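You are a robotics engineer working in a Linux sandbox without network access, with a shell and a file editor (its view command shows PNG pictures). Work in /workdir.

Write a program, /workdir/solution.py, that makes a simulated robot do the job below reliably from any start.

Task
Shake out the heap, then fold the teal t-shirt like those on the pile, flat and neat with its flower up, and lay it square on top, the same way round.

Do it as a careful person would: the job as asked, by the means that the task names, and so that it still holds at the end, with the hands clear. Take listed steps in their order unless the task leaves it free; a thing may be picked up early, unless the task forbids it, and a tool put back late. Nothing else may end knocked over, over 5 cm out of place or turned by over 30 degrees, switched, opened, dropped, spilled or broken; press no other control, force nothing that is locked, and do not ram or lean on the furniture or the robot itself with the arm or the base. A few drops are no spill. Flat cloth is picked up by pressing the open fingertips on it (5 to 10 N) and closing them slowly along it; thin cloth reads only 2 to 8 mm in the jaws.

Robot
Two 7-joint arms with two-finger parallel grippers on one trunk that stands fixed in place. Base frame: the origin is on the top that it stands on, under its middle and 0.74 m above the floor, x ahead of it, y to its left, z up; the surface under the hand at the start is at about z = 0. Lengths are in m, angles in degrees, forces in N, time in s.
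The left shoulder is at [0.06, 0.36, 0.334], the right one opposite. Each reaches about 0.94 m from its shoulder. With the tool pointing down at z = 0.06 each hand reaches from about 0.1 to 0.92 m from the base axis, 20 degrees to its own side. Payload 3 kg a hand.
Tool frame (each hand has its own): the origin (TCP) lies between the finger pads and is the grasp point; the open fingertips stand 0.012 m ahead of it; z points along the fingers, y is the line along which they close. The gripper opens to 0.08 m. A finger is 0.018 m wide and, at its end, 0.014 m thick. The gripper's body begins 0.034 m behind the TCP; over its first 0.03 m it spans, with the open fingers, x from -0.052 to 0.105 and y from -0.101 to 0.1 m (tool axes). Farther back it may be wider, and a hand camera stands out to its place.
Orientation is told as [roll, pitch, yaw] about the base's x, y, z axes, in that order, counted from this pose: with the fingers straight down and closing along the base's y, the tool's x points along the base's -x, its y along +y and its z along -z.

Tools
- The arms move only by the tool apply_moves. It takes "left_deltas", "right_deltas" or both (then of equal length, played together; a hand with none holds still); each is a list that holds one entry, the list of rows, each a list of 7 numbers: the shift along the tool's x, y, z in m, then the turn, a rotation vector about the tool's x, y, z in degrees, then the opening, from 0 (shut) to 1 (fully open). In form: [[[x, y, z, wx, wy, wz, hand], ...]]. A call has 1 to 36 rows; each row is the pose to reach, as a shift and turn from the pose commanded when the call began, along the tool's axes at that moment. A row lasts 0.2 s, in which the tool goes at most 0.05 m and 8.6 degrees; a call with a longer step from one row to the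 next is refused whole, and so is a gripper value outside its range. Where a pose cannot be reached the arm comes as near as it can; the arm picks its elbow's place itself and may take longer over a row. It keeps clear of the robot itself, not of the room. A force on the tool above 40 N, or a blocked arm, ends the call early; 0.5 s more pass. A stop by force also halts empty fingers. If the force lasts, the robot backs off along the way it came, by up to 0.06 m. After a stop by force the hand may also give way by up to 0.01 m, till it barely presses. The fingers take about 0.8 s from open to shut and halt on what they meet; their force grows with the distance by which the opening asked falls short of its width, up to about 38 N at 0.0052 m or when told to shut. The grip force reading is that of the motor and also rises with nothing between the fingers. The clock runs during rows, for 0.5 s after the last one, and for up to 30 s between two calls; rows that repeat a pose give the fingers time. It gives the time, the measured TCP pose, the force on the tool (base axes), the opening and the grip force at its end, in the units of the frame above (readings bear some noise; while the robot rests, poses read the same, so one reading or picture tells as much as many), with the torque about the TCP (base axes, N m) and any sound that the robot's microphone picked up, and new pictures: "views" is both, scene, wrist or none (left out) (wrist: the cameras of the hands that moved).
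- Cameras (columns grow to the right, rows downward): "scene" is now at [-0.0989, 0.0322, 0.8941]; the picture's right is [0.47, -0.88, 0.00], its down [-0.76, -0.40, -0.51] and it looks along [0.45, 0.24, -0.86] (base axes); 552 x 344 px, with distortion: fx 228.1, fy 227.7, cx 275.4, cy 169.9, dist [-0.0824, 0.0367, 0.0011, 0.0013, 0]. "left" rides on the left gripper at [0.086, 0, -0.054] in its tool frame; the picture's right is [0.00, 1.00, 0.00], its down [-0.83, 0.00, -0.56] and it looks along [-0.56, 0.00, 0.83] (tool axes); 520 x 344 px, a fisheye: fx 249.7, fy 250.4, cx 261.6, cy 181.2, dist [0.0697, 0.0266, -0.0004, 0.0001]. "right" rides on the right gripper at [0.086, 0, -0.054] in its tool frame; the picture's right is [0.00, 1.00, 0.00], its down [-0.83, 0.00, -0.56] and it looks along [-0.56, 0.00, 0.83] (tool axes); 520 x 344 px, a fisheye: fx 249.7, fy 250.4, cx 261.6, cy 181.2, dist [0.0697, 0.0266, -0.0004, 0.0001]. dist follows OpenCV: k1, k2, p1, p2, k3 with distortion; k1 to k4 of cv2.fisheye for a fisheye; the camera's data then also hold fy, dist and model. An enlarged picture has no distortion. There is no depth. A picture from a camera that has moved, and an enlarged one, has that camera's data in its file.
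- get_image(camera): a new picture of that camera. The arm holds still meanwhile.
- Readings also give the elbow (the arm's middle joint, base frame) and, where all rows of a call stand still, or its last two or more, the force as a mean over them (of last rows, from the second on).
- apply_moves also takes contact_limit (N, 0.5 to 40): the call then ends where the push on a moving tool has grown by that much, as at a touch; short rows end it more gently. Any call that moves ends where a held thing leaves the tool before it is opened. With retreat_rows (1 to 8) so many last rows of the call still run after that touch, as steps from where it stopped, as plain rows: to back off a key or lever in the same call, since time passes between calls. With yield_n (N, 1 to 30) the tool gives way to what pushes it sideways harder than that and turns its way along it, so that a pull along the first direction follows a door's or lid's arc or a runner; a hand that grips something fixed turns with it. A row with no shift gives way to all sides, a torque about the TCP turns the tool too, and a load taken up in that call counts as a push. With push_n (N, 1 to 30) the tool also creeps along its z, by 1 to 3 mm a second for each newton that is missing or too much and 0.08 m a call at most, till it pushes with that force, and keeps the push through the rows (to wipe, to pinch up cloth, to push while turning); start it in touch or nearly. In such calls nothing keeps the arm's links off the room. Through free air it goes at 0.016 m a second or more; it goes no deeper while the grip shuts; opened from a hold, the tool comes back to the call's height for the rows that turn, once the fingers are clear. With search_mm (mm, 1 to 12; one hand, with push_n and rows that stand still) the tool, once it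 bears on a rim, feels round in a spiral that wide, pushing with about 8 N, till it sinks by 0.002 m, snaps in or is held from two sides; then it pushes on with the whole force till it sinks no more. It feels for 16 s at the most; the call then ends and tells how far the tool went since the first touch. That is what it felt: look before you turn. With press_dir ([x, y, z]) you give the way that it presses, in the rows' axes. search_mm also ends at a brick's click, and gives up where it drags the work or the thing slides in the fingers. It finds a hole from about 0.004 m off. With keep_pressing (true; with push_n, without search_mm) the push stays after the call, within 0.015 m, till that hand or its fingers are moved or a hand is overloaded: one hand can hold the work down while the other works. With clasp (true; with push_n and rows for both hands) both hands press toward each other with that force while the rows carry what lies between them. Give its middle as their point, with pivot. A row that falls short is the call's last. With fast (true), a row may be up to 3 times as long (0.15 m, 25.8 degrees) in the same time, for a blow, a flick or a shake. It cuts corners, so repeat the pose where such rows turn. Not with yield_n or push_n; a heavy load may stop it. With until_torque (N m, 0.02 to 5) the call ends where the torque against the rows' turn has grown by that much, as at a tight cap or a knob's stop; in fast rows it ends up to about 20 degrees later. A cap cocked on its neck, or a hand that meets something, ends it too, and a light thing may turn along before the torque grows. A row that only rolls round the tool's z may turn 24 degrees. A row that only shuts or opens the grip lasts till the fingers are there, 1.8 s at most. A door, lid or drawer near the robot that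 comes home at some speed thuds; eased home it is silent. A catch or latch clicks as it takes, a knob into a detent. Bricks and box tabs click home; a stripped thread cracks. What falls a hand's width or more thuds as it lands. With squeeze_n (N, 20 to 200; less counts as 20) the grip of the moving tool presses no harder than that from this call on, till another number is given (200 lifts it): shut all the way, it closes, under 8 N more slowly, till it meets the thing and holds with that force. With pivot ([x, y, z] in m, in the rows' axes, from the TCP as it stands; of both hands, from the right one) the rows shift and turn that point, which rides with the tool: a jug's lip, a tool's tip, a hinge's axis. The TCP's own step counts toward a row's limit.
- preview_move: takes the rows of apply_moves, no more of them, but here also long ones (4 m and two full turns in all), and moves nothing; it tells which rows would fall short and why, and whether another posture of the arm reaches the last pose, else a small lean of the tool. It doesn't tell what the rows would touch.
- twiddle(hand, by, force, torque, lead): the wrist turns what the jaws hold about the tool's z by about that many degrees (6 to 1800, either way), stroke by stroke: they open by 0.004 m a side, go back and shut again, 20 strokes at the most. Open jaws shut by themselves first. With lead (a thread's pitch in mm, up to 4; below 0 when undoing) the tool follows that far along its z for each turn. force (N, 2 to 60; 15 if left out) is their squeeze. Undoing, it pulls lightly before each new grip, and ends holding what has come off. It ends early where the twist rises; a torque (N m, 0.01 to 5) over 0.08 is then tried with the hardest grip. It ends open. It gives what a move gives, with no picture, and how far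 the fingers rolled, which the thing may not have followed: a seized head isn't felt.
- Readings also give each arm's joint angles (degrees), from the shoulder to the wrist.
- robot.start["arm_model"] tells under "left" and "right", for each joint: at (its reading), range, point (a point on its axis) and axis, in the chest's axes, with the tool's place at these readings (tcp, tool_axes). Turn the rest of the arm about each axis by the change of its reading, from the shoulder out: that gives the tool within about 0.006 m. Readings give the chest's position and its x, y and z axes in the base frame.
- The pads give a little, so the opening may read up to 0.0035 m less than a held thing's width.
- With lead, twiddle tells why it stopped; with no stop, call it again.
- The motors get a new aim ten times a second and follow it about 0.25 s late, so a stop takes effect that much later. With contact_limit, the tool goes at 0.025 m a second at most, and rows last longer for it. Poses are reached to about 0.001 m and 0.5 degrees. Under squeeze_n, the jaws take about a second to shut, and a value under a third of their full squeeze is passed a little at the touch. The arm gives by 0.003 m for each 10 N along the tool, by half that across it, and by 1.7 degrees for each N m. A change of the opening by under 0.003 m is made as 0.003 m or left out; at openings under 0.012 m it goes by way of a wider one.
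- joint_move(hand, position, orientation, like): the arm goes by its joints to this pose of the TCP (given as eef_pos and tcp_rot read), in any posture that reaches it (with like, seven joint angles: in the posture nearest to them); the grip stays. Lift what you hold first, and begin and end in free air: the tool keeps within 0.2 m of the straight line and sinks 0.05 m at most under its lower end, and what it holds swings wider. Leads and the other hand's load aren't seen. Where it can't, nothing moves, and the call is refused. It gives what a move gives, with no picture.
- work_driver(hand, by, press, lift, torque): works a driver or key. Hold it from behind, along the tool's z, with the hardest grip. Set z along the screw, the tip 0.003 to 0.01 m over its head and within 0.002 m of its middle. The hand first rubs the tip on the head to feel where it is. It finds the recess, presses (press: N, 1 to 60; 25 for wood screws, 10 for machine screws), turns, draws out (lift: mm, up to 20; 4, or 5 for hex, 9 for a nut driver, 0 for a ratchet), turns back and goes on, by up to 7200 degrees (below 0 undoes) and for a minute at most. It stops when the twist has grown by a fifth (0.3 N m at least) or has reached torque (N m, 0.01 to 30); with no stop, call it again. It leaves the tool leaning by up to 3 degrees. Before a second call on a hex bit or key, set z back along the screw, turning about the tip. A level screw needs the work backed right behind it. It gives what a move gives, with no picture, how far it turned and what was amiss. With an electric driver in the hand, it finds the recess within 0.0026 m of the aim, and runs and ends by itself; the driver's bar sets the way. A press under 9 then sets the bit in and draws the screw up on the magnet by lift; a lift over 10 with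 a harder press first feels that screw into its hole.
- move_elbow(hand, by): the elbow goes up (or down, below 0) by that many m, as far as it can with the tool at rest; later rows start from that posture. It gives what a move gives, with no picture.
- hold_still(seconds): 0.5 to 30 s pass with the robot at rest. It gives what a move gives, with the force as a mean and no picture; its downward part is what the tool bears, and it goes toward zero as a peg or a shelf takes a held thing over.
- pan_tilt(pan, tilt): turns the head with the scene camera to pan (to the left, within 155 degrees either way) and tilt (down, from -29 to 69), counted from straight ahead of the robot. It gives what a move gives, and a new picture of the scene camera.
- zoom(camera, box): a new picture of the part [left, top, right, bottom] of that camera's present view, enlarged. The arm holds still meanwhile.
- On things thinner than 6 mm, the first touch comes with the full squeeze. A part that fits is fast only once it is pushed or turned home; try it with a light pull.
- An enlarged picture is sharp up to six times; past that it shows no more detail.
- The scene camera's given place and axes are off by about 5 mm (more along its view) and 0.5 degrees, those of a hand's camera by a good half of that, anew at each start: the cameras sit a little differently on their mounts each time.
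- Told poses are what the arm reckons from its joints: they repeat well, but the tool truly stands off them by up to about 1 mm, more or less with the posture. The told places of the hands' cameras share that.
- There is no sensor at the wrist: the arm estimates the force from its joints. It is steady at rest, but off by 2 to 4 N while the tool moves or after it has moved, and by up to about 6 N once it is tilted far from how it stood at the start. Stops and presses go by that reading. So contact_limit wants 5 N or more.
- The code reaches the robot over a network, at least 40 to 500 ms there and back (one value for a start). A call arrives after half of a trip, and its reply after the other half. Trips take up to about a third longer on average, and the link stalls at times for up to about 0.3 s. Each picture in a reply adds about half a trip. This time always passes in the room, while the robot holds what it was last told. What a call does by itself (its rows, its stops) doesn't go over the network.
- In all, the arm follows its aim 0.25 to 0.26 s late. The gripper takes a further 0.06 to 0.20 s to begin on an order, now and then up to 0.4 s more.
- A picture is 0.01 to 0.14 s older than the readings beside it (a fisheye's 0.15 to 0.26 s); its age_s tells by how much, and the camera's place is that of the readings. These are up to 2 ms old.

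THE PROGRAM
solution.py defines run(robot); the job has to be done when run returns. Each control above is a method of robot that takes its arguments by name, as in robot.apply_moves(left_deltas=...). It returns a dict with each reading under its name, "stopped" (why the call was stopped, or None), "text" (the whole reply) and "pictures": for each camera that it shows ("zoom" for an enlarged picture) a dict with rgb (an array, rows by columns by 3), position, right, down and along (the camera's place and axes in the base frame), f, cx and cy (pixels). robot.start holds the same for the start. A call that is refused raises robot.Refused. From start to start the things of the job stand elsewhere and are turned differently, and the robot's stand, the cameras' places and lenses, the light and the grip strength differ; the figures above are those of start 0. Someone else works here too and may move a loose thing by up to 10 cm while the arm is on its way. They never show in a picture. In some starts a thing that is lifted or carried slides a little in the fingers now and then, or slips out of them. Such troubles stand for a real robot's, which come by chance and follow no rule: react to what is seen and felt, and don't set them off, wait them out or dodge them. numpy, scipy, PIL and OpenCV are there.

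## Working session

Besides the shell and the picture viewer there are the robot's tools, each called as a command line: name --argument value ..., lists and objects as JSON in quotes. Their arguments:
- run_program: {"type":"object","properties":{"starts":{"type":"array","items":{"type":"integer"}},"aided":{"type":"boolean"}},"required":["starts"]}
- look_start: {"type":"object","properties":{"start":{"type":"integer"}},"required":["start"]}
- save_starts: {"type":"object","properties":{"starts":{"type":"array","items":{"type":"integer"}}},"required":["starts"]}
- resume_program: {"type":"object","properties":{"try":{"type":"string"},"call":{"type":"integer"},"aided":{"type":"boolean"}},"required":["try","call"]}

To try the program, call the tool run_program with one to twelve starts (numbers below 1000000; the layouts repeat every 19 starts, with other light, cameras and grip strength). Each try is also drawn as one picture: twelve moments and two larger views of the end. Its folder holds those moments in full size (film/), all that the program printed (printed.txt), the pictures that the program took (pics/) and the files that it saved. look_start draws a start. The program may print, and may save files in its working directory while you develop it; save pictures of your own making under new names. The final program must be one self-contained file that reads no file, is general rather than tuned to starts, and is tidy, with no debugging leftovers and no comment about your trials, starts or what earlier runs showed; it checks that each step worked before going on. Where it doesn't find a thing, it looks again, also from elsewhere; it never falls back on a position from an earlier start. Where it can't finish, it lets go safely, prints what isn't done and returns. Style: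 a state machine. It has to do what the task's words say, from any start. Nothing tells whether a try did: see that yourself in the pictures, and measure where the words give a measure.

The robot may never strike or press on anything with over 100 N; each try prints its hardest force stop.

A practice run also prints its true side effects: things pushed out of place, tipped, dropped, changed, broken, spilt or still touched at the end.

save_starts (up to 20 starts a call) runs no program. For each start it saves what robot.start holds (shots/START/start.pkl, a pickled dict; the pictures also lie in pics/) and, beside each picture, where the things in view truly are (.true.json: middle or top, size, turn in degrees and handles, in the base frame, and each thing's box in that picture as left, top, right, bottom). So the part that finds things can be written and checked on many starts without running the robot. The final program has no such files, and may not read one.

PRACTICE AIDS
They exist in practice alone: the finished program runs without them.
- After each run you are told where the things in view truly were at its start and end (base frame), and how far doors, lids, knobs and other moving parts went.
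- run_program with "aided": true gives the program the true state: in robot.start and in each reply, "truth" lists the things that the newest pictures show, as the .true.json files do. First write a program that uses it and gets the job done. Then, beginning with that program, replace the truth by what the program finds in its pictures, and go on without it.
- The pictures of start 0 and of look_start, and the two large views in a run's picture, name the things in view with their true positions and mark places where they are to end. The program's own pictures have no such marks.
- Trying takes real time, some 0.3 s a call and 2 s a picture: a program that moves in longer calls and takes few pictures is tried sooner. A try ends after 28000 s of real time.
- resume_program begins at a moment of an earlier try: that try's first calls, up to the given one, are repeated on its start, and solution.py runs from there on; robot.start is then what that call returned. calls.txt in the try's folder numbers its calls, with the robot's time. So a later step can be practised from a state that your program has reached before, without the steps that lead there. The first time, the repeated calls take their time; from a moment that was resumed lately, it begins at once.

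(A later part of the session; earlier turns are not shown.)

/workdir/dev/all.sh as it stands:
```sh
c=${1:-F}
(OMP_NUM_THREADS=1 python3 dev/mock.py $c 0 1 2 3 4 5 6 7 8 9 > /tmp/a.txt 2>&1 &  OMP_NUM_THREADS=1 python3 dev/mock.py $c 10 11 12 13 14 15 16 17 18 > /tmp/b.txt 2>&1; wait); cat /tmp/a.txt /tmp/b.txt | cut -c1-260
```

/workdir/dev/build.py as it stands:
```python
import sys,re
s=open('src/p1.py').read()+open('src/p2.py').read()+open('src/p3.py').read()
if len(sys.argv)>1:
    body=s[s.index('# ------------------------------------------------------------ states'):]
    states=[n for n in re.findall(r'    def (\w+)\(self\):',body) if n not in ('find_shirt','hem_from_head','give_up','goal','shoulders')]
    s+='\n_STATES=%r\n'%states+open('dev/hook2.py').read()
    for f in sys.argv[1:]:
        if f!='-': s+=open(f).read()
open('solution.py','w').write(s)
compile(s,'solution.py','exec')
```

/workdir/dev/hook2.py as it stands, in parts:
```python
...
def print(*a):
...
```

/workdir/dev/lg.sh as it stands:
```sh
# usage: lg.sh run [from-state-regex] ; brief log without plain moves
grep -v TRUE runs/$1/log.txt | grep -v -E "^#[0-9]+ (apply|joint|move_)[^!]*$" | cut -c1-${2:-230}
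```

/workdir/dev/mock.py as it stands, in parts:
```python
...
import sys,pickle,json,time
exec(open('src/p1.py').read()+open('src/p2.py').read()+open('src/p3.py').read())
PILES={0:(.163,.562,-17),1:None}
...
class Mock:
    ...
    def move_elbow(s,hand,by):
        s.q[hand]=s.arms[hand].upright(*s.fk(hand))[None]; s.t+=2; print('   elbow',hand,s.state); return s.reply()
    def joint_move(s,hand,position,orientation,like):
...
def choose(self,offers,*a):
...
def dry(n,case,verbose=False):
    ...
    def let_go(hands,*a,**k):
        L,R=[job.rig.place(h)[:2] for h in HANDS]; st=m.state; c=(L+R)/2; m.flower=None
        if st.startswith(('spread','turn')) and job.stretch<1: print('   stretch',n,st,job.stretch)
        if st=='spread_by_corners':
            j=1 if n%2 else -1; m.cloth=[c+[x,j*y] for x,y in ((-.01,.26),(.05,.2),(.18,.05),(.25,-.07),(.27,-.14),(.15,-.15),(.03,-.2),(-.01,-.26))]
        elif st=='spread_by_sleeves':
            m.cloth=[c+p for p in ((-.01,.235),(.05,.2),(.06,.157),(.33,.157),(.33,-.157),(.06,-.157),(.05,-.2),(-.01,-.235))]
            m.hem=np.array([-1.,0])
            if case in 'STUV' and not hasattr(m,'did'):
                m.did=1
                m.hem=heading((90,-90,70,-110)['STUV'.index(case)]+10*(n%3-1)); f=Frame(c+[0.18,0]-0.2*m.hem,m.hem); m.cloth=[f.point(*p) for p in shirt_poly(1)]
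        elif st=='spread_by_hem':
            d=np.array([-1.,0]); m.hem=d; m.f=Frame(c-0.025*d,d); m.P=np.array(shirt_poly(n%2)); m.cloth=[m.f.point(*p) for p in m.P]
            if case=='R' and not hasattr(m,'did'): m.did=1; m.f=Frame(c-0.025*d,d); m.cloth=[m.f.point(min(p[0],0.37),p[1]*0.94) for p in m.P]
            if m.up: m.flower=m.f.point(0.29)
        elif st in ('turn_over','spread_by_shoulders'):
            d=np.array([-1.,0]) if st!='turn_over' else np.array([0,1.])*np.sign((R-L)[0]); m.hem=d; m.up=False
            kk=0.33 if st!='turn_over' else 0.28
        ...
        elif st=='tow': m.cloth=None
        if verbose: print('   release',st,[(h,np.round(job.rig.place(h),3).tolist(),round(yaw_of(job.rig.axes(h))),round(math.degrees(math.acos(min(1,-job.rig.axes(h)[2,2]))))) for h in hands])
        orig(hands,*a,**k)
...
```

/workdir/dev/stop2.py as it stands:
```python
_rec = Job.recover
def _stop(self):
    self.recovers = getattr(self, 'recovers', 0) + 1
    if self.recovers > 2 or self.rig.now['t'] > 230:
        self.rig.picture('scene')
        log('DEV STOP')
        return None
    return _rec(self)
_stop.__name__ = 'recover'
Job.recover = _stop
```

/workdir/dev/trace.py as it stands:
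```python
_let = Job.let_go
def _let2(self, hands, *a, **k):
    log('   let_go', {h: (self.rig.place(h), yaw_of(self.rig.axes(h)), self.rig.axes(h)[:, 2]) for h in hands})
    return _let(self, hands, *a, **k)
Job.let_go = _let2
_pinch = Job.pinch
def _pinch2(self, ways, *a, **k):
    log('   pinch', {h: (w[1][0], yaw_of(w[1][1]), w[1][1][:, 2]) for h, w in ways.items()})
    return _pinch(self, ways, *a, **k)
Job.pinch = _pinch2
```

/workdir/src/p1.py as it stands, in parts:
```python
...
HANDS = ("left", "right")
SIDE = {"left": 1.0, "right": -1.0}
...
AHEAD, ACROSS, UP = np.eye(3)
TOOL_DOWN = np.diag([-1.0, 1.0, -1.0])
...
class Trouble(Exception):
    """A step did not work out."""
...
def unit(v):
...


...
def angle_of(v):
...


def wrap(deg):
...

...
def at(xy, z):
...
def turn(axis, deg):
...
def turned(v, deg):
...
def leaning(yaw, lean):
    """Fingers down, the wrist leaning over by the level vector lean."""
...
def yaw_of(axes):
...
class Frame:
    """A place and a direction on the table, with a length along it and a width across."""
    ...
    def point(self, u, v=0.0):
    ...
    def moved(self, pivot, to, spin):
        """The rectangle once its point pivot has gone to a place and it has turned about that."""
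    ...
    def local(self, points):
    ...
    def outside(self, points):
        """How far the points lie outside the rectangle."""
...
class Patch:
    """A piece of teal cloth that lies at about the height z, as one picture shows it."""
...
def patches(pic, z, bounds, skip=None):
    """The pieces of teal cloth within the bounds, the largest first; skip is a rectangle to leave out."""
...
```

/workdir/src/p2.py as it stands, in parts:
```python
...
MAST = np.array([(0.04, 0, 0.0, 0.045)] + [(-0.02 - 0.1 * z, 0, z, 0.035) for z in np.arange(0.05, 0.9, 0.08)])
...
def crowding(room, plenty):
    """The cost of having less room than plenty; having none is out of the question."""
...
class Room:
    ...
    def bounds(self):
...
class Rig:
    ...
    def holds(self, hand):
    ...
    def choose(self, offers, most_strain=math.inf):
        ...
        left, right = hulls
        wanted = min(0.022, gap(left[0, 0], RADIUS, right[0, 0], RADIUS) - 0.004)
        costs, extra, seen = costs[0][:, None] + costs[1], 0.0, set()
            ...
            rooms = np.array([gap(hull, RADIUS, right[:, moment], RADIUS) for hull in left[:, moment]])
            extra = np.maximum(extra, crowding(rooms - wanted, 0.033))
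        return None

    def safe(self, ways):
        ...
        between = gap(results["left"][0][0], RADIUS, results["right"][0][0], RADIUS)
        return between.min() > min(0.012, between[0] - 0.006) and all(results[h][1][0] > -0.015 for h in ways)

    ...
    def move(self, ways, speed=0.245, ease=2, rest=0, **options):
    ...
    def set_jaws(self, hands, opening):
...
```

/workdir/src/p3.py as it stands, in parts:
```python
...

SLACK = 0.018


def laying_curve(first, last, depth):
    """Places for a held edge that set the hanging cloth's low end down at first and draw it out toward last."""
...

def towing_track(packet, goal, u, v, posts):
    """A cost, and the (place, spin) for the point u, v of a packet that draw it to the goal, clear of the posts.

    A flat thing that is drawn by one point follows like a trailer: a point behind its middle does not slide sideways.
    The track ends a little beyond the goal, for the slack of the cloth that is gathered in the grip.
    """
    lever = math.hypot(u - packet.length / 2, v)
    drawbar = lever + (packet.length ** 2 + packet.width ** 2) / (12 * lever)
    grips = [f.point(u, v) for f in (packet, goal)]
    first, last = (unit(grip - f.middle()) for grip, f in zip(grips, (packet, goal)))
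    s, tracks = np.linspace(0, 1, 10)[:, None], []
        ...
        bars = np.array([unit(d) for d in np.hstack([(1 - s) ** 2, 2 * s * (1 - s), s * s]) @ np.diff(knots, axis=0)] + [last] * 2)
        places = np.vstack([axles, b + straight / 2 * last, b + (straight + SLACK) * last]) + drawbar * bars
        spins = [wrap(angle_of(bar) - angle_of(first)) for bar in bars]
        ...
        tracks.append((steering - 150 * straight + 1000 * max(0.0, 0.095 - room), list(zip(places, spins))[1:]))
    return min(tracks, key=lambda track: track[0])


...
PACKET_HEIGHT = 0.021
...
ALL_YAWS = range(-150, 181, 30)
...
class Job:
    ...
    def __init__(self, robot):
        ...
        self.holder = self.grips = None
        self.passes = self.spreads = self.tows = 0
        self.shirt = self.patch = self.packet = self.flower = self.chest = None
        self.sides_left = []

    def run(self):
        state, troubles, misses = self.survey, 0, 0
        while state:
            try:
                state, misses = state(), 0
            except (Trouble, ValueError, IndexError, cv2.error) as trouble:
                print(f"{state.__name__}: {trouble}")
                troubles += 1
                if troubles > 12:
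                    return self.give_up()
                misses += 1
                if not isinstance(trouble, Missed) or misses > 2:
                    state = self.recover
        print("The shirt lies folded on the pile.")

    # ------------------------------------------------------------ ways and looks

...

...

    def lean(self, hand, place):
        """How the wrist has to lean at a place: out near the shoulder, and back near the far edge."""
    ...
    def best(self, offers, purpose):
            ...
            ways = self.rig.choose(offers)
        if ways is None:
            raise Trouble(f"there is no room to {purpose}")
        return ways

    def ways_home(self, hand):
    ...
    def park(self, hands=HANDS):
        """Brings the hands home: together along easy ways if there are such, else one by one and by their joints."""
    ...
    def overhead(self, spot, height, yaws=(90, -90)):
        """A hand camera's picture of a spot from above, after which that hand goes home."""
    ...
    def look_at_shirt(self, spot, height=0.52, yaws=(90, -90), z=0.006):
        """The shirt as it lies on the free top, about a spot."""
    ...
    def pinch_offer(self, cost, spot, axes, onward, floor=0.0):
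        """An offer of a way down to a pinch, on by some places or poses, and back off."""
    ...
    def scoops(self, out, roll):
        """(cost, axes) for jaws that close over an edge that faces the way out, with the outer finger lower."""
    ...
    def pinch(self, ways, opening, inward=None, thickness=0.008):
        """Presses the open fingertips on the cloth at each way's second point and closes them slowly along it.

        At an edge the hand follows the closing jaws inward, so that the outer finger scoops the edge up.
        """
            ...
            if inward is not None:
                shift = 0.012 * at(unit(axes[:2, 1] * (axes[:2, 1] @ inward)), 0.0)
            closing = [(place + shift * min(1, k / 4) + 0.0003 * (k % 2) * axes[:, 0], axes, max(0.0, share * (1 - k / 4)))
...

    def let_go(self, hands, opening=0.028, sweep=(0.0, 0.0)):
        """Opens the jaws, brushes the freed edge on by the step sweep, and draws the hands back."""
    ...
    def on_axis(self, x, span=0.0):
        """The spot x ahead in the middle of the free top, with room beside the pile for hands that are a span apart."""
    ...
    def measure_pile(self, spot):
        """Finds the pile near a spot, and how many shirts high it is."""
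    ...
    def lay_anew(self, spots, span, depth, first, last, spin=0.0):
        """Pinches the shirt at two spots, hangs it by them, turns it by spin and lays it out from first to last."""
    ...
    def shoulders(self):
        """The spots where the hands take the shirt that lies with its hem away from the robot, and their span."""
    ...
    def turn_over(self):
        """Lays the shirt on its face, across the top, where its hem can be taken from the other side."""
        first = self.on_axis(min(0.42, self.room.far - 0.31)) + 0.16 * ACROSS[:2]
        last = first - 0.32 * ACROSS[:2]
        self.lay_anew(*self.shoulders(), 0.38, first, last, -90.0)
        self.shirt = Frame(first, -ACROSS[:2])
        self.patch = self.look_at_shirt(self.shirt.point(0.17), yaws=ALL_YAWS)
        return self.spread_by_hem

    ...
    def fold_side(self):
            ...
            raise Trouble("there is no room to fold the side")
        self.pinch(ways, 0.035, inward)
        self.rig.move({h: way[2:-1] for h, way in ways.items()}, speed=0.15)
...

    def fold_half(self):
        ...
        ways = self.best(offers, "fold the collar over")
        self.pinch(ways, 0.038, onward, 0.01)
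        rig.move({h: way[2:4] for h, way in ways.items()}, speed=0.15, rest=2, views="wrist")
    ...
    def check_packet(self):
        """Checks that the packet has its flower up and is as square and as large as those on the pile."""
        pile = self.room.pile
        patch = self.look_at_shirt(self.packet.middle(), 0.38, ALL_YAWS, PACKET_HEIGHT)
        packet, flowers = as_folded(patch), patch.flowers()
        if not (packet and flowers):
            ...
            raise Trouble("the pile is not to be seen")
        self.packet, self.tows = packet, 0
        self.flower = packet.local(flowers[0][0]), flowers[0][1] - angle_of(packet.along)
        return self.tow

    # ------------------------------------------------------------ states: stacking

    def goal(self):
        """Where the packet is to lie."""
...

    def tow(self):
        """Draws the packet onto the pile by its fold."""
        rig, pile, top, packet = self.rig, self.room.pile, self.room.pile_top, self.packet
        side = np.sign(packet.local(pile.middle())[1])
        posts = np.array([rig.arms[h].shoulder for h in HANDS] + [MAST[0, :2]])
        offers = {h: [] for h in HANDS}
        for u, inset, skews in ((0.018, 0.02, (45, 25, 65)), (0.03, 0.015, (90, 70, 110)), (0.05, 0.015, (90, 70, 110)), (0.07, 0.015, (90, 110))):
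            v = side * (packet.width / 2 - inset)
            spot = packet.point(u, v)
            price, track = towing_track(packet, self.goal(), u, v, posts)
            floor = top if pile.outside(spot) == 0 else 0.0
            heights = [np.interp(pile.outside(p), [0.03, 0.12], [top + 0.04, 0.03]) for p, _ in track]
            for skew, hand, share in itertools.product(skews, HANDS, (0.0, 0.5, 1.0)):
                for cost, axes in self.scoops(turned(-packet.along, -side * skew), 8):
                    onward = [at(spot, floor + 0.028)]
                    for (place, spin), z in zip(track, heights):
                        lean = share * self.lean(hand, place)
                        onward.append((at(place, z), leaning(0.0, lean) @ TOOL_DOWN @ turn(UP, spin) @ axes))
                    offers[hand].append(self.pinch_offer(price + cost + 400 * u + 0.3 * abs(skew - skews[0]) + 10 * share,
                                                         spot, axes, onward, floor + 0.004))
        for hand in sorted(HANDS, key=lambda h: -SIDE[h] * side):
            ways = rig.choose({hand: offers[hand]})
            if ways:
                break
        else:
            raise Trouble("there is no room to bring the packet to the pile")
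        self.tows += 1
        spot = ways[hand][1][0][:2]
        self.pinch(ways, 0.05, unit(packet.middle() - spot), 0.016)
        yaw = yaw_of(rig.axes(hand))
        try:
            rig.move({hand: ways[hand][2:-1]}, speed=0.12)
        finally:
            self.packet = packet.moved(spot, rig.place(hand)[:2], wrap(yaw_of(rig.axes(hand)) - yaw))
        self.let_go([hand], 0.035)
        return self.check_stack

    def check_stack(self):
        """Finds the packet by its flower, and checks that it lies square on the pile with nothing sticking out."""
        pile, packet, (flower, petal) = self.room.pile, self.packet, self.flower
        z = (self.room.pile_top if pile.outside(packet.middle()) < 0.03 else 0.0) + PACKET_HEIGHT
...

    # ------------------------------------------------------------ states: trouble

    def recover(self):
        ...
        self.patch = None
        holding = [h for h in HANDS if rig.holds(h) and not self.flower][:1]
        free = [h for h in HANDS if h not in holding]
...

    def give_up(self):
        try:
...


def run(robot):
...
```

View /workdir/pics/m2.png

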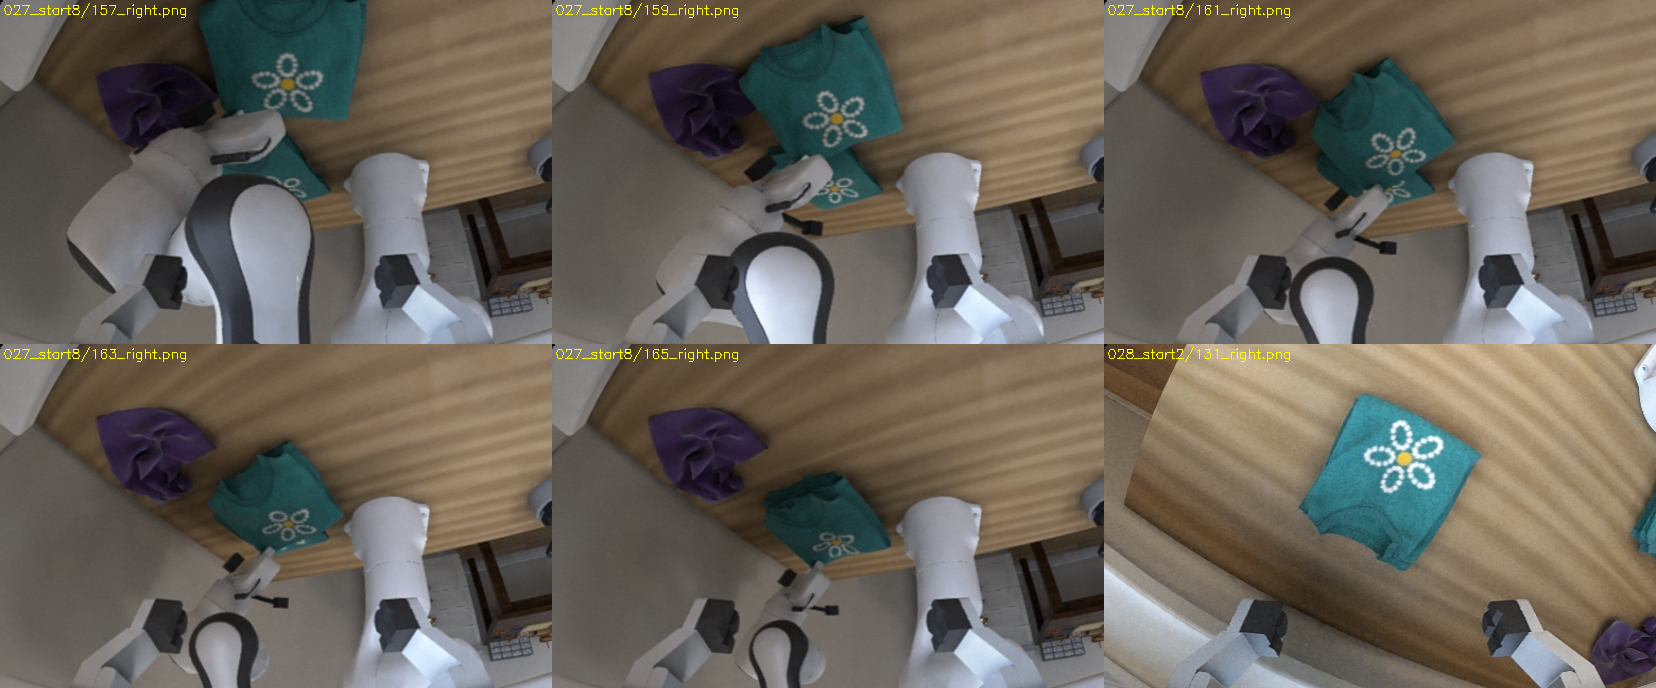

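```bash
cd /workdir; cp -r src src_v6; python3 - <<'E'
s=open('src/p3.py').read()
def rep(a,b,n=1):
    global s
    assert s.count(a)==n,(a,s.count(a))
    s=s.replace(a,b)
def between(a,b,new):
    global s
    i=s.index(a); j=s.index(b,i); s=s[:i]+new+s[j:]
rep("SLACK = 0.018\n\n\n","")
rep('''def towing_track(packet, goal, u, v, posts):
    """A cost, and the (place, spin) for the point u, v of a packet that draw it to the goal, clear of the posts.

    A flat thing that is drawn by one point follows like a trailer: a point behind its middle does not slide sideways.
    The track ends a little beyond the goal, for the slack of the cloth that is gathered in the grip.
    """
    lever = math.hypot(u - packet.length / 2, v)
    drawbar = lever + (packet.length ** 2 + packet.width ** 2) / (12 * lever)
    grips = [f.point(u, v) for f in (packet, goal)]
''','''def towing_track(packet, goal, held, posts):
    """The (place, spin) for the held point of a packet that draw it to the goal, clear of the posts.

    A flat thing that is drawn by one point follows like a trailer: a point behind its middle does not slide sideways.
    """
    lever = np.linalg.norm(held - packet.middle())
    drawbar = lever + (packet.length ** 2 + packet.width ** 2) / (12 * lever)
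    grips = held, goal.point(*packet.local(held))
''')
rep("b + (straight + SLACK) * last]","b + straight * last]")
rep("    return min(tracks, key=lambda track: track[0])\n","    return min(tracks, key=lambda track: track[0])[1]\n")
rep('''        self.passes = self.spreads = self.tows = 0
        self.shirt = self.patch = self.packet = self.flower = self.chest = None
''','''        self.passes = self.spreads = self.stackings = 0
        self.shirt = self.patch = self.packet = self.flower = self.corner = self.chest = None
''')
between("    def run(self):","    # ------------------------------------------------------------ ways and looks",'''    def run(self):
        state, troubles, misses = self.survey, 0, 0
        while state:
            try:
                state, misses = state(), 0
            except (Trouble, ValueError, IndexError, cv2.error) as trouble:
                print(f"{state.__name__}: {trouble}")
                troubles += 1
                if troubles > 20 or self.stackings > 3:
                    return self.give_up()
                misses += 1
                if not isinstance(trouble, Missed) or misses > 2:
                    state = self.recover
        print("The shirt lies folded on the pile.")

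''')
rep('''        At an edge the hand follows the closing jaws inward, so that the outer finger scoops the edge up.''',
'''        At an edge the hand follows the closing jaws by the step inward, so that the outer finger scoops the edge up.''')
rep("shift = 0.012 * at(unit(axes[:2, 1] * (axes[:2, 1] @ inward)), 0.0)","shift = np.linalg.norm(inward) * at(unit(axes[:2, 1] * (axes[:2, 1] @ inward)), 0.0)")
rep("self.pinch(ways, 0.035, inward)","self.pinch(ways, 0.035, 0.012 * inward)")
rep("self.pinch(ways, 0.038, onward, 0.01)","self.pinch(ways, 0.038, 0.012 * onward, 0.01)")
rep('''        if ways is None:
            self.patch = patch
            return self.spread_by_sleeves
''','''        if ways is None and self.grips is None:
            raise Trouble("there is no room to pinch the hem")
        if ways is None:
            self.patch = patch
            return self.spread_by_sleeves
''')
between("        first = self.on_axis(min(0.42, self.room.far - 0.31)) + 0.16","        self.patch = self.look_at_shirt(self.shirt.point(0.17), yaws=ALL_YAWS)",
'''        first = self.on_axis(min(0.42, self.room.far - 0.31)) + 0.16 * ACROSS[:2]
        last = np.array([first[0], max(first[1] - 0.36, -0.33)])
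        self.lay_anew(*self.shoulders(), 0.38, first, last, -90.0)
        self.shirt, self.grips = Frame(first, -ACROSS[:2]), None
''')
rep('''        pile = self.room.pile
        patch = self.look_at_shirt(self.packet.middle(), 0.38, ALL_YAWS, PACKET_HEIGHT)
''','''        pile, spot, self.packet = self.room.pile, self.packet.middle(), None
        patch = self.look_at_shirt(spot, 0.38, ALL_YAWS, PACKET_HEIGHT)
''')
between("        self.packet, self.tows = packet, 0","        return self.tow\n\n    # ---",'''        us, vs = packet.local(patch.edge)
        corner = np.argmax(vs * np.sign(packet.local(pile.middle())[1]) - us)
        self.packet, self.corner = packet, (us[corner], vs[corner])
        self.flower = packet.local(flowers[0][0]), flowers[0][1] - angle_of(packet.along)
''')
between("    def tow(self):","    # ------------------------------------------------------------ states: trouble",'''    def tow(self):
        """Draws the packet onto the pile by a corner of its fold."""
        rig, pile, top, packet = self.rig, self.room.pile, self.room.pile_top, self.packet
        side = np.sign(self.corner[1])
        diagonal = turned(packet.along, -45 * side)
        spot = packet.point(*self.corner) + 0.017 * diagonal
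        posts = np.array([rig.arms[h].shoulder for h in HANDS] + [MAST[0, :2]])
        offers = {h: [] for h in HANDS}
        for skew in (0, 20, -20, 40, -40):
            inward = turned(diagonal, skew)
            track = towing_track(packet, self.goal(), spot + 0.018 * inward, posts)
            heights = [np.interp(pile.outside(p), [0.03, 0.12], [top + 0.04, 0.03]) for p, _ in track[:-1]] + [top + 0.032]
            for hand, share, twist, (cost, axes) in itertools.product(HANDS, (0.0, 0.5, 1.0), (0, 25, -25), self.scoops(-inward, 8)):
                onward = [at(spot + 0.018 * inward, 0.028)] + [
                    (at(place, z), leaning(0.0, share * self.lean(hand, place)) @ TOOL_DOWN @ turn(UP, spin + twist * k / len(track)) @ axes)
                    for k, ((place, spin), z) in enumerate(zip(track, heights))]
                cost += 0.3 * abs(skew) + 0.8 * abs(twist) + 10 * share
                offers[hand].append(self.pinch_offer(cost, spot, axes, onward, 0.004))
        for clearance, hand in itertools.product((0.022, 0.01, 0.0), sorted(HANDS, key=lambda h: -SIDE[h] * side)):
            self.room.pile_top = top + clearance
            ways = rig.choose({hand: offers[hand]})
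            self.room.pile_top = top
            if ways:
                break
        else:
            raise Trouble("there is no room to bring the packet to the pile")
        self.pinch(ways, 0.045, 0.018 * diagonal, 0.016)
        held, yaw = rig.place(hand)[:2], yaw_of(rig.axes(hand))
        try:
            rig.move({hand: ways[hand][2:-1]}, speed=0.12)
        finally:
            self.packet = packet.moved(held, rig.place(hand)[:2], wrap(yaw_of(rig.axes(hand)) - yaw))
        self.let_go([hand], 0.04)
        return self.check_stack

    def check_stack(self):
        """Checks by its flower that the packet lies square on the pile, and that nothing sticks out."""
        pile, top, (place, petal) = self.room.pile, self.room.pile_top, self.flower
        goal, self.packet = self.goal(), None
        pic = self.overhead(at(pile.middle(), top), 0.38, ALL_YAWS)
        stack = min(patches(pic, top + 0.01, self.room.bounds()), key=lambda p: np.linalg.norm(p.centre - pile.middle()))
        self.stackings += 1
        if pile.outside(stack.edge).max() > 0.022:
            raise Trouble("the packet sticks out beyond the pile")
        flowers = Patch(pic, stack.outline, top + PACKET_HEIGHT).flowers()
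        if len(flowers) != 1:
            raise Trouble("the flower does not lie smooth")
        middle, spin = flowers[0]
        spin = (spin - petal - angle_of(goal.along) + 36) % 72 - 36
        corners = goal.moved(goal.point(*place), middle, spin).corners()
        if np.abs(np.subtract(goal.local(corners), goal.local(goal.corners()))).max() > 0.025:
            raise Trouble("the packet does not lie square on the pile")
        return None

''')
between("        holding = [h for h in HANDS if rig.holds(h) and not self.flower]","    def give_up",'''        holding = [h for h in HANDS if rig.holds(h) and not self.packet][:1]
        free = [h for h in HANDS if h not in holding]
        rig.set_jaws(free, 0.03)
        self.park(free)
        if self.room.pile is None:
            return self.survey
        if holding:
            self.holder = holding[0]
            return self.hang
        if self.packet:
            return self.check_packet
        self.measure_pile(self.room.pile.middle())
        return self.grab

''')
open('src/p3.py','w').write(s)
s=open('src/p2.py').read()
rep("wanted = min(0.022,","wanted = min(0.018,")
rep("crowding(rooms - wanted, 0.033)","crowding(rooms - wanted, 0.037)")
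rep("between.min() > min(0.012,","between.min() > min(0.01,")
open('src/p2.py','w').write(s)
m=open('dev/mock.py').read()
m=m.replace("""        if verbose: print('   release'""","""        if verbose or st=='tow': print('   release'""").replace("print('   elbow',hand,s.state); ","")
open('dev/mock.py','w').write(m)
E
sh dev/all.sh F
```

```text
   release tow [('left', [0.105, 0.645, 0.074], 28, 31)]
0 F turned 4 6 ok t=279 calls=143 middle=0.00 top=0.042 {'arms': (0.019, 'fold_side'), 'wall': (0.016, 'fold_half'), 'q6': (9.0, 'survey'), 'gnd': (0.011, 'fold_half'), 'own': (0.062, 'fold_side')}
   release tow [('left', [0.184, 0.589, 0.074], 33, 31)]
1 F turned 4 8 ok t=271 calls=141 middle=0.00 top=0.042 {'arms': (0.025, 'spread_by_hem'), 'wall': (0.022, 'fold_side'), 'q6': (9.0, 'survey'), 'gnd': (0.011, 'fold_half'), 'own': (0.075, 'turn_over')}
   release tow [('left', [0.136, 0.569, 0.074], 33, 31)]
2 F turned 4 7 ok t=275 calls=138 middle=0.00 top=0.042 {'arms': (0.018, 'fold_side'), 'wall': (0.01, 'fold_half'), 'q6': (5.226, 'spread_by_hem'), 'gnd': (0.011, 'fold_half'), 'own': (0.067, 'fold_side')}
   release tow [('left', [0.115, 0.633, 0.074], 35, 31)]
3 F turned 4 6 ok t=276 calls=144 middle=0.00 top=0.042 {'arms': (0.02, 'fold_side'), 'wall': (0.011, 'fold_half'), 'q6': (6.384, 'spread_by_hem'), 'gnd': (0.011, 'fold_half'), 'own': (0.069, 'fold_side')}
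   stretch 4 turn_over 0.8
   release tow [('left', [0.046, 0.639, 0.074], 15, 35)]
4 F turned 4 4 ok t=274 calls=142 middle=0.00 top=0.042 {'arms': (0.02, 'fold_side'), 'wall': (0.007, 'fold_half'), 'q6': (4.304, 'spread_by_hem'), 'gnd': (0.016, 'spread_by_hem'), 'own': (0.065, 'fold_side')}
   release tow [('left', [0.164, 0.587, 0.074], 42, 28)]
5 F turned 4 6 ok t=270 calls=139 middle=0.00 top=0.042 {'arms': (0.025, 'spread_by_hem'), 'wall': (0.022, 'fold_side'), 'q6': (9.0, 'survey'), 'gnd': (0.011, 'fold_half'), 'own': (0.068, 'turn_over')}
   release tow [('left', [0.129, 0.246, 0.074], -81, 50)]
6 F turned 4 6 ok t=278 calls=140 middle=-0.15 top=0.042 {'arms': (0.024, 'turn_over'), 'wall': (0.01, 'survey'), 'q6': (6.261, 'fold_side'), 'gnd': (0.006, 'fold_side'), 'own': (0.033, 'tow')}
   release tow [('left', [0.107, 0.193, 0.074], -76, 46)]
7 F turned 4 8 ok t=284 calls=145 middle=-0.19 top=0.042 {'arms': (0.018, 'spread_by_hem'), 'wall': (0.016, 'survey'), 'q6': (5.052, 'fold_side'), 'gnd': (0.015, 'spread_by_sleeves'), 'own': (0.043, 'fold_side')}
   release tow [('left', [0.087, 0.617, 0.074], 10, 25)]
8 F turned 4 8 ok t=285 calls=147 middle=0.00 top=0.042 {'arms': (0.02, 'turn_over'), 'wall': (-0.008, 'survey'), 'q6': (4.355, 'spread_by_hem'), 'gnd': (0.011, 'fold_half'), 'own': (0.07, 'turn_over')}
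   release tow [('left', [0.16, 0.275, 0.074], -13, 49)]
9 F turned 4 7 ok t=277 calls=141 middle=-0.14 top=0.042 {'arms': (0.018, 'spread_by_hem'), 'wall': (0.018, 'spread_by_hem'), 'q6': (7.086, 'spread_by_hem'), 'gnd': (0.009, 'fold_side'), 'own': (0.032, 'tow')}
   release tow [('left', [0.152, 0.225, 0.074], -15, 45)]
10 F turned 4 9 ok t=283 calls=144 middle=-0.20 top=0.042 {'arms': (0.02, 'fold_side'), 'wall': (0.011, 'survey'), 'q6': (5.539, 'fold_side'), 'gnd': (0.005, 'fold_side'), 'own': (0.046, 'turn_over')}
   release tow [('left', [0.177, 0.592, 0.074], 38, 31)]
11 F turned 4 9 ok t=270 calls=140 middle=0.00 top=0.042 {'arms': (0.02, 'fold_side'), 'wall': (0.011, 'fold_half'), 'q6': (9.0, 'survey'), 'gnd': (0.011, 'fold_half'), 'own': (0.075, 'turn_over')}
   release tow [('left', [0.164, 0.232, 0.074], -90, 45)]
12 F turned 4 8 ok t=280 calls=143 middle=-0.15 top=0.042 {'arms': (0.02, 'turn_over'), 'wall': (0.019, 'fold_half'), 'q6': (7.407, 'spread_by_hem'), 'gnd': (0.005, 'turn_over'), 'own': (0.055, 'turn_over')}
   release tow [('left', [0.109, 0.631, 0.074], 40, 31)]
13 F turned 4 8 ok t=280 calls=147 middle=0.00 top=0.042 {'arms': (0.025, 'spread_by_hem'), 'wall': (0.017, 'fold_half'), 'q6': (9.0, 'survey'), 'gnd': (0.011, 'fold_half'), 'own': (0.076, 'turn_over')}
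   release tow [('left', [0.163, 0.225, 0.074], -97, 44)]
14 F turned 4 7 ok t=282 calls=143 middle=-0.16 top=0.042 {'arms': (0.022, 'fold_side'), 'wall': (0.015, 'survey'), 'q6': (8.022, 'spread_by_hem'), 'gnd': (0.005, 'turn_over'), 'own': (0.046, 'fold_side')}
   release tow [('left', [0.063, 0.667, 0.074], -6, 46)]
15 F turned 4 5 ok t=284 calls=149 middle=0.00 top=0.042 {'arms': (0.021, 'turn_over'), 'wall': (0.009, 'fold_half'), 'q6': (5.147, 'spread_by_hem'), 'gnd': (0.016, 'spread_by_hem'), 'own': (0.038, 'tow')}
   release tow [('left', [0.154, 0.203, 0.074], -102, 44)]
16 F turned 4 4 ok t=273 calls=139 middle=-0.19 top=0.042 {'arms': (0.021, 'fold_side'), 'wall': (0.019, 'survey'), 'q6': (4.288, 'fold_side'), 'gnd': (0.006, 'fold_side'), 'own': (0.045, 'turn_over')}
   release tow [('left', [0.085, 0.64, 0.074], 17, 31)]
17 F turned 4 5 ok t=276 calls=143 middle=0.00 top=0.042 {'arms': (0.035, 'spread_by_hem'), 'wall': (0.016, 'survey'), 'q6': (5.25, 'fold_side'), 'gnd': (0.016, 'spread_by_hem'), 'own': (0.053, 'turn_over')}
   release tow [('left', [0.192, 0.594, 0.074], 28, 31)]
18 F turned 4 7 ok t=272 calls=139 middle=0.00 top=0.042 {'arms': (0.019, 'fold_side'), 'wall': (0.022, 'fold_side'), 'q6': (5.209, 'spread_by_hem'), 'gnd': (0.011, 'fold_half'), 'own': (0.062, 'fold_side')}
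```

```bash
cd /workdir; sed -i "s/self.rig.now\['t'\] > 230/self.rig.now['t'] > 200/" dev/stop2.py; python3 dev/build.py dev/stop2.py dev/trace.py
```

```text
(no output)
```

run_program --starts '[40,42,44,45,47,49]' --aided true

```text
start 40: the program ran to its end; ended at 270 s after 116 calls; force stops 0; side effects: none; picture: runs/031_start40/film.png
truly, at the start (base frame, m): teal t-shirt middle [0.209, 0.113, 0.035], its own corners (two of the hem, then the upper outer ends) [[0.216, 0.157, 0.001], [0.236, 0.107, 0.002], [0.219, -0.003, 0.001], [0.151, 0.153, 0.001]], the middle of its top edge [0.208, 0.083, 0.056], 18% lying open; folded teal t-shirt middle [0.226, 0.519, 0.031], turned -84.0 degrees; purple cloth middle [0.518, 0.683, 0.016], its own corners [[0.483, 0.795, 0.001], [0.429, 0.661, 0.013], [0.491, 0.526, 0.022], [0.628, 0.707, 0.001]], 37% lying open; folded teal t-shirt middle [0.238, 0.527, 0.01], turned -87.0 degrees
truly, at the end (base frame, m): teal t-shirt middle [0.224, 0.499, 0.053], its own corners (two of the hem, then the upper outer ends) [[0.321, 0.533, 0.058], [0.306, 0.491, 0.052], [0.267, 0.495, 0.047], [0.186, 0.57, 0.049]], the middle of its top edge [0.324, 0.531, 0.062], 26% lying open; folded teal t-shirt middle [0.216, 0.525, 0.031], turned -87.0 degrees; folded teal t-shirt middle [0.235, 0.528, 0.01], turned -88.0 degrees
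truly, parts that move: window handle turns from 0 (shut) to 90 (open) degrees: 0 at the start, 0 to 0 on the way, 0 at the end
check_stack: the packet sticks out beyond the pile
The shirt lies folded on the pile.

start 42: the program ran to its end; ended at 273 s after 174 calls; force stops 0; side effects: none; picture: runs/031_start42/film.png
truly, at the start (base frame, m): teal t-shirt middle [0.109, 0.113, 0.035], its own corners (two of the hem, then the upper outer ends) [[0.116, 0.157, 0.001], [0.136, 0.107, 0.002], [0.119, -0.003, 0.001], [0.051, 0.153, 0.001]], the middle of its top edge [0.108, 0.083, 0.056], 18% lying open; purple cloth middle [0.418, 0.683, 0.016], its own corners [[0.383, 0.795, 0.001], [0.329, 0.661, 0.013], [0.391, 0.526, 0.022], [0.528, 0.707, 0.001]], 37% lying open; folded teal t-shirt middle [0.12, 0.566, 0.031], turned -100.0 degrees
truly, at the end (base frame, m): teal t-shirt middle [0.109, 0.113, 0.035], its own corners (two of the hem, then the upper outer ends) [[0.116, 0.157, 0.001], [0.136, 0.107, 0.002], [0.119, -0.003, 0.001], [0.051, 0.153, 0.001]], the middle of its top edge [0.108, 0.083, 0.056], 18% lying open
truly, parts that move: window handle turns from 0 (shut) to 90 (open) degrees: 0 at the start, 0 to 0 on the way, 0 at the end
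survey: the pile is not to be seen
survey: the pile is not to be seen
survey: the pile is not to be seen
The shirt lies folded on the pile.

start 44: the program ran to its end; ended at 284 s after 112 calls; force stops 0; side effects: none; picture: runs/031_start44/film.png
truly, at the start (base frame, m): teal t-shirt middle [0.212, -0.191, 0.032], its own corners (two of the hem, then the upper outer ends) [[0.133, -0.195, 0.001], [0.205, -0.186, 0.001], [0.261, -0.289, 0.001], [0.157, -0.114, 0.001]], the middle of its top edge [0.296, -0.213, 0.005], 20% lying open
truly, at the end (base frame, m): teal t-shirt middle [0.479, -0.123, 0.006], its own corners (two of the hem, then the upper outer ends) [[0.7, 0.002, 0.005], [0.689, -0.203, 0.019], [0.398, -0.14, 0.008], [0.358, 0.087, 0.011]], the middle of its top edge [0.284, -0.155, 0.004], 74% lying open; purple cloth middle [0.518, 0.383, 0.016], its own corners [[0.483, 0.495, 0.001], [0.429, 0.361, 0.013], [0.491, 0.226, 0.022], [0.628, 0.407, 0.001]], 37% lying open; folded teal t-shirt middle [0.205, 0.169, 0.031], turned -98.0 degrees; folded teal t-shirt middle [0.215, 0.165, 0.01], turned -101.0 degrees; window handle middle [0.779, -0.394, 0.587], turned to 0.0 degrees (shut 0.0, open 90.0)
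truly, parts that move: window handle turns from 0 (shut) to 90 (open) degrees: 0 at the start, 0 to 0 on the way, 0 at the end
fold_side: there is no room to fold the side
The shirt lies folded on the pile.

start 45: the program ran to its end; ended at 337 s after 138 calls; force stops 0; side effects: none; picture: runs/031_start45/film.png
truly, at the start (base frame, m): teal t-shirt middle [0.212, -0.191, 0.032], its own corners (two of the hem, then the upper outer ends) [[0.133, -0.195, 0.001], [0.205, -0.186, 0.001], [0.262, -0.289, 0.001], [0.157, -0.114, 0.001]], the middle of its top edge [0.296, -0.213, 0.005], 20% lying open
truly, at the end (base frame, m): teal t-shirt middle [0.521, -0.177, 0.012], its own corners (two of the hem, then the upper outer ends) [[0.598, -0.122, 0.008], [0.582, -0.221, 0.013], [0.562, -0.217, 0.012], [0.523, -0.115, 0.01]], the middle of its top edge [0.645, -0.178, 0.002], 34% lying open; purple cloth middle [0.517, 0.384, 0.016], its own corners [[0.483, 0.496, 0.001], [0.429, 0.361, 0.013], [0.491, 0.226, 0.022], [0.628, 0.407, 0.001]], 37% lying open; folded teal t-shirt middle [0.212, 0.151, 0.031], turned -72.0 degrees; folded teal t-shirt middle [0.221, 0.161, 0.01], turned -75.0 degrees
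truly, parts that move: window handle turns from 0 (shut) to 90 (open) degrees: 0 at the start, 0 to 0 on the way, 0 at the end
check_packet: the packet is not of the pile's size
The shirt lies folded on the pile.

start 47: the program ran to its end; ended at 405 s after 166 calls; force stops 0; side effects: none; picture: runs/031_start47/film.png
truly, at the start (base frame, m): teal t-shirt middle [0.212, -0.191, 0.032], its own corners (two of the hem, then the upper outer ends) [[0.133, -0.195, 0.001], [0.205, -0.186, 0.001], [0.262, -0.289, 0.001], [0.157, -0.114, 0.001]], the middle of its top edge [0.296, -0.213, 0.005], 20% lying open
truly, at the end (base frame, m): teal t-shirt middle [0.218, 0.183, 0.05], its own corners (two of the hem, then the upper outer ends) [[0.305, 0.183, 0.051], [0.253, 0.096, 0.029], [0.222, 0.162, 0.047], [0.268, 0.214, 0.052]], the middle of its top edge [0.323, 0.143, 0.04], 27% lying open; purple cloth middle [0.517, 0.384, 0.016], its own corners [[0.483, 0.496, 0.001], [0.429, 0.361, 0.013], [0.491, 0.226, 0.022], [0.628, 0.407, 0.001]], 37% lying open; folded teal t-shirt middle [0.233, 0.228, 0.031], turned -113.0 degrees; folded teal t-shirt middle [0.251, 0.209, 0.01], turned -110.0 degrees; window handle middle [0.779, -0.393, 0.587], turned to 0.0 degrees (shut 0.0, open 90.0)
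truly, parts that move: window handle turns from 0 (shut) to 90 (open) degrees: 0 at the start, 0 to 0 on the way, 0 at the end
fold_half: a pinch came up empty
check_stack: the packet sticks out beyond the pile
The shirt lies folded on the pile.

start 49: the program ran to its end; ended at 323 s after 130 calls; force stops 0; side effects: none; picture: runs/031_start49/film.png
truly, at the start (base frame, m): teal t-shirt middle [0.212, 0.109, 0.032], its own corners (two of the hem, then the upper outer ends) [[0.133, 0.105, 0.001], [0.205, 0.114, 0.001], [0.261, 0.011, 0.001], [0.157, 0.186, 0.001]], the middle of its top edge [0.296, 0.087, 0.005], 20% lying open; folded teal t-shirt middle [0.248, 0.52, 0.031], turned -97.0 degrees; folded teal t-shirt middle [0.258, 0.516, 0.01], turned -99.0 degrees; purple cloth middle [0.517, 0.684, 0.016], its own corners [[0.483, 0.796, 0.001], [0.429, 0.661, 0.013], [0.491, 0.526, 0.022], [0.628, 0.707, 0.001]], 37% lying open
truly, at the end (base frame, m): teal t-shirt middle [0.5, 0.011, 0.012], its own corners (two of the hem, then the upper outer ends) [[0.575, 0.021, 0.008], [0.583, -0.03, 0.014], [0.555, 0.005, 0.012], [0.471, 0.076, 0.013]], the middle of its top edge [0.619, -0.001, 0.002], 33% lying open; folded teal t-shirt middle [0.248, 0.52, 0.031], turned -97.0 degrees; folded teal t-shirt middle [0.258, 0.516, 0.01], turned -99.0 degrees
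truly, parts that move: window handle turns from 0 (shut) to 90 (open) degrees: 0 at the start, 0 to 0 on the way, 0 at the end
check_packet: the packet is not of the pile's size
The shirt lies folded on the pile.
```

```bash
cd /workdir; for r in 40 44 45 47 49; do echo "=== $r"; sh dev/lg.sh 031_start$r 170 | grep -v -E "^   (let_go|pinch)|lowest_tip|table_edges" | awk '/^STATE/{printf "%s@%s ", $2,$5; next}{print "\n    " $0}' | grep -v '^$' | tail -40; done
```

```text
=== 40
survey@0 
       as_folded [None, None, 0.0, 0.022]
       as_folded [None, None, 0.0, 0.013]
       as_folded [None, None, 0.0, 0.022]
       as_folded [None, None, 0.0, 0.015]
       as_folded [None, None, 0.0, 0.015]
       as_folded [None, None, 0.0, 0.013]
       as_folded [None, None, 0.0, 0.022]
       as_folded [None, None, 0.0, 0.022]
       as_folded ['Frame([0.12, 0.509] 6deg 0.215x0.177)', [0.186, 0.516], 46.704, 0.035]
       as_folded ['Frame([0.12, 0.509] 6deg 0.215x0.177)', [0.186, 0.516], 46.704, 0.035]
grab@10 hang@18 take_lowest@21 pass_over@27 take_lowest@30 spread_by_corners@36 examine@42 
       open_hem [None, None]
spread_by_sleeves@45 examine@53 
       open_hem ['Frame([0.511, -0.001] 178deg 0.295x0.310)', 0.12600000202655792]
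spread_by_hem@56 check_flat@66 
       as_body Frame([0.674, -0.009] 179deg 0.424x0.311) flower 0.0 area 0.133
fold_side@69 fold_side@79 fold_half@89 check_packet@98 
       as_folded ['Frame([0.386, -0.018] 4deg 0.212x0.189)', [0.457, -0.008], 43.151, 0.035]
       as_folded ['Frame([0.121, 0.505] 7deg 0.216x0.177)', [0.185, 0.515], 46.346, 0.035]
       as_folded ['Frame([0.121, 0.505] 7deg 0.216x0.177)', [0.185, 0.515], 46.346, 0.035]
tow@104 check_stack@112 
    PRINT check_stack: the packet sticks out beyond the pile
    DEV STOP
    PRINT The shirt lies folded on the pile.
=== 44
survey@0 
       as_folded ['Frame([0.096, 0.199] -8deg 0.209x0.173)', [0.164, 0.195], 42.52, 0.033]
       as_folded [None, None, 0.366, 0.025]
       as_folded ['Frame([0.106, 0.188] -7deg 0.210x0.175)', [0.178, 0.186], 43.086, 0.033]
       as_folded [None, None, 0.545, 0.025]
       as_folded ['Frame([0.096, 0.199] -8deg 0.209x0.173)', [0.164, 0.195], 42.52, 0.033]
       as_folded ['Frame([0.106, 0.188] -7deg 0.210x0.175)', [0.178, 0.186], 43.086, 0.033]
       as_folded [None, None, 0.366, 0.025]
       as_folded [None, None, 0.545, 0.025]
       as_folded ['Frame([0.099, 0.184] -8deg 0.217x0.179)', [0.164, 0.175], 48.997, 0.036]
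       as_folded ['Frame([0.099, 0.184] -8deg 0.217x0.179)', [0.164, 0.175], 48.997, 0.036]
grab@10 hang@20 take_lowest@23 pass_over@29 take_lowest@32 spread_by_corners@38 
    #40 move_ n=0 t=83.1 w=458 | l 0.499 -0.024 0.451 F 0.2 -0.3 -1.3 w 0.0022 q 4 -6 27 114 46 63 92 !! left hand out of reach, approached as far as the arm can: row 1
examine@45 
       open_hem [None, None]
spread_by_sleeves@51 examine@59 
       open_hem ['Frame([0.537, -0.162] -174deg 0.350x0.315)', 0.06800000369548798]
spread_by_hem@62 check_flat@72 
       as_body Frame([0.702, -0.144] -180deg 0.432x0.312) flower 52.817 area 0.132
turn_over@75 spread_by_hem@87 check_flat@98 
       as_body Frame([0.693, -0.144] -179deg 0.428x0.312) flower 0.0 area 0.14
fold_side@101 fold_side@111 
    PRINT fold_side: there is no room to fold the side
    DEV STOP
    PRINT The shirt lies folded on the pile.
=== 45
survey@0 
       as_folded ['Frame([0.11, 0.113] 18deg 0.210x0.174)', [0.176, 0.137], 44.986, 0.033]
       as_folded [None, None, 0.666, 0.024]
       as_folded ['Frame([0.105, 0.106] 18deg 0.210x0.172)', [0.174, 0.13], 43.552, 0.033]
       as_folded [None, None, 0.497, 0.025]
       as_folded ['Frame([0.11, 0.113] 18deg 0.210x0.174)', [0.176, 0.137], 44.986, 0.033]
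       as_folded ['Frame([0.105, 0.106] 18deg 0.210x0.172)', [0.174, 0.13], 43.552, 0.033]
       as_folded [None, None, 0.666, 0.024]
       as_folded [None, None, 0.497, 0.025]
       as_folded ['Frame([0.108, 0.117] 19deg 0.215x0.177)', [0.169, 0.139], 45.834, 0.035]
       as_folded ['Frame([0.102, 0.115] 19deg 0.229x0.187)', [0.167, 0.139], 51.658, 0.039]
grab@10 hang@20 take_lowest@23 pass_over@29 take_lowest@32 spread_by_corners@38 examine@46 
       open_hem [None, None]
spread_by_sleeves@52 examine@62 
       open_hem ['Frame([0.537, -0.231] 178deg 0.322x0.315)', 0.10499999672174454]
spread_by_hem@65 check_flat@75 
       as_body Frame([0.687, -0.181] -178deg 0.429x0.310) flower 49.903 area 0.132
turn_over@78 spread_by_hem@91 check_flat@102 
       as_body Frame([0.694, -0.182] -179deg 0.422x0.305) flower 0.0 area 0.128
fold_side@105 fold_side@116 fold_half@126 check_packet@134 
       as_folded ['Frame([0.421, -0.174] 1deg 0.224x0.238)', [0.506, -0.191], 34.08, 0.046]
    PRINT check_packet: the packet is not of the pile's size
    DEV STOP
    PRINT The shirt lies folded on the pile.
=== 47
survey@0 
       as_folded ['Frame([0.126, 0.224] -16deg 0.210x0.176)', [0.193, 0.212], 50.557, 0.033]
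       as_folded [None, None, 1.142, 0.021]
       as_folded ['Frame([0.127, 0.229] -15deg 0.210x0.179)', [0.197, 0.219], 51.984, 0.033]
       as_folded [None, None, 0.944, 0.025]
       as_folded ['Frame([0.127, 0.229] -15deg 0.210x0.179)', [0.197, 0.219], 51.984, 0.033]
       as_folded ['Frame([0.126, 0.224] -16deg 0.210x0.176)', [0.193, 0.212], 50.557, 0.033]
       as_folded [None, None, 1.142, 0.021]
       as_folded [None, None, 0.944, 0.025]
       as_folded ['Frame([0.147, 0.23] -16deg 0.217x0.180)', [0.21, 0.213], 44.813, 0.036]
       as_folded ['Frame([0.147, 0.23] -16deg 0.217x0.180)', [0.21, 0.213], 44.813, 0.036]
grab@12 hang@22 take_lowest@25 pass_over@31 take_lowest@34 spread_by_corners@40 examine@48 
       open_hem [None, None]
spread_by_sleeves@54 examine@62 
       open_hem ['Frame([0.544, -0.115] -170deg 0.357x0.317)', 0.08100000023841858]
spread_by_hem@65 check_flat@75 
       as_body Frame([0.672, -0.128] -178deg 0.429x0.310) flower 46.315 area 0.132
turn_over@78 spread_by_hem@95 check_flat@106 
       as_body Frame([0.663, -0.125] -180deg 0.426x0.306) flower 0.0 area 0.13
fold_side@109 fold_side@119 fold_half@132 
    PRINT fold_half: a pinch came up empty
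fold_half@138 check_packet@149 
       as_folded ['Frame([0.394, -0.115] 3deg 0.218x0.190)', [0.473, -0.115], 43.673, 0.036]
       as_folded ['Frame([0.147, 0.232] -16deg 0.218x0.181)', [0.209, 0.213], 44.133, 0.036]
       as_folded ['Frame([0.147, 0.232] -16deg 0.218x0.181)', [0.209, 0.213], 44.133, 0.036]
tow@155 check_stack@162 
    PRINT check_stack: the packet sticks out beyond the pile
    DEV STOP
    PRINT The shirt lies folded on the pile.
=== 49
survey@0 
       as_folded [None, None, 0.107, 0.026]
       as_folded [None, None, 0.0, 0.017]
       as_folded [None, None, 0.0, 0.026]
       as_folded [None, None, 2.817, 0.02]
       as_folded [None, None, 2.817, 0.02]
       as_folded [None, None, 0.0, 0.017]
       as_folded [None, None, 0.0, 0.026]
       as_folded [None, None, 0.107, 0.026]
       as_folded ['Frame([0.138, 0.532] -6deg 0.214x0.176)', [0.204, 0.525], 42.635, 0.035]
       as_folded ['Frame([0.135, 0.531] -6deg 0.227x0.187)', [0.204, 0.523], 48.073, 0.039]
grab@11 hang@19 take_lowest@22 pass_over@28 take_lowest@31 spread_by_corners@37 examine@43 
       open_hem [None, None]
spread_by_sleeves@46 examine@54 
       open_hem ['Frame([0.533, -0.03] 175deg 0.332x0.319)', 0.10999999940395355]
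spread_by_hem@57 check_flat@67 
       as_body Frame([0.691, -0.016] 177deg 0.431x0.314) flower 45.166 area 0.133
turn_over@70 spread_by_hem@84 check_flat@94 
       as_body Frame([0.685, -0.008] 179deg 0.428x0.311) flower 0.0 area 0.132
fold_side@97 fold_side@108 fold_half@118 check_packet@126 
       as_folded ['Frame([0.405, 0.012] 2deg 0.216x0.232)', [0.475, 0.0], 38.227, 0.043]
    PRINT check_packet: the packet is not of the pile's size
    DEV STOP
    PRINT The shirt lies folded on the pile.
```

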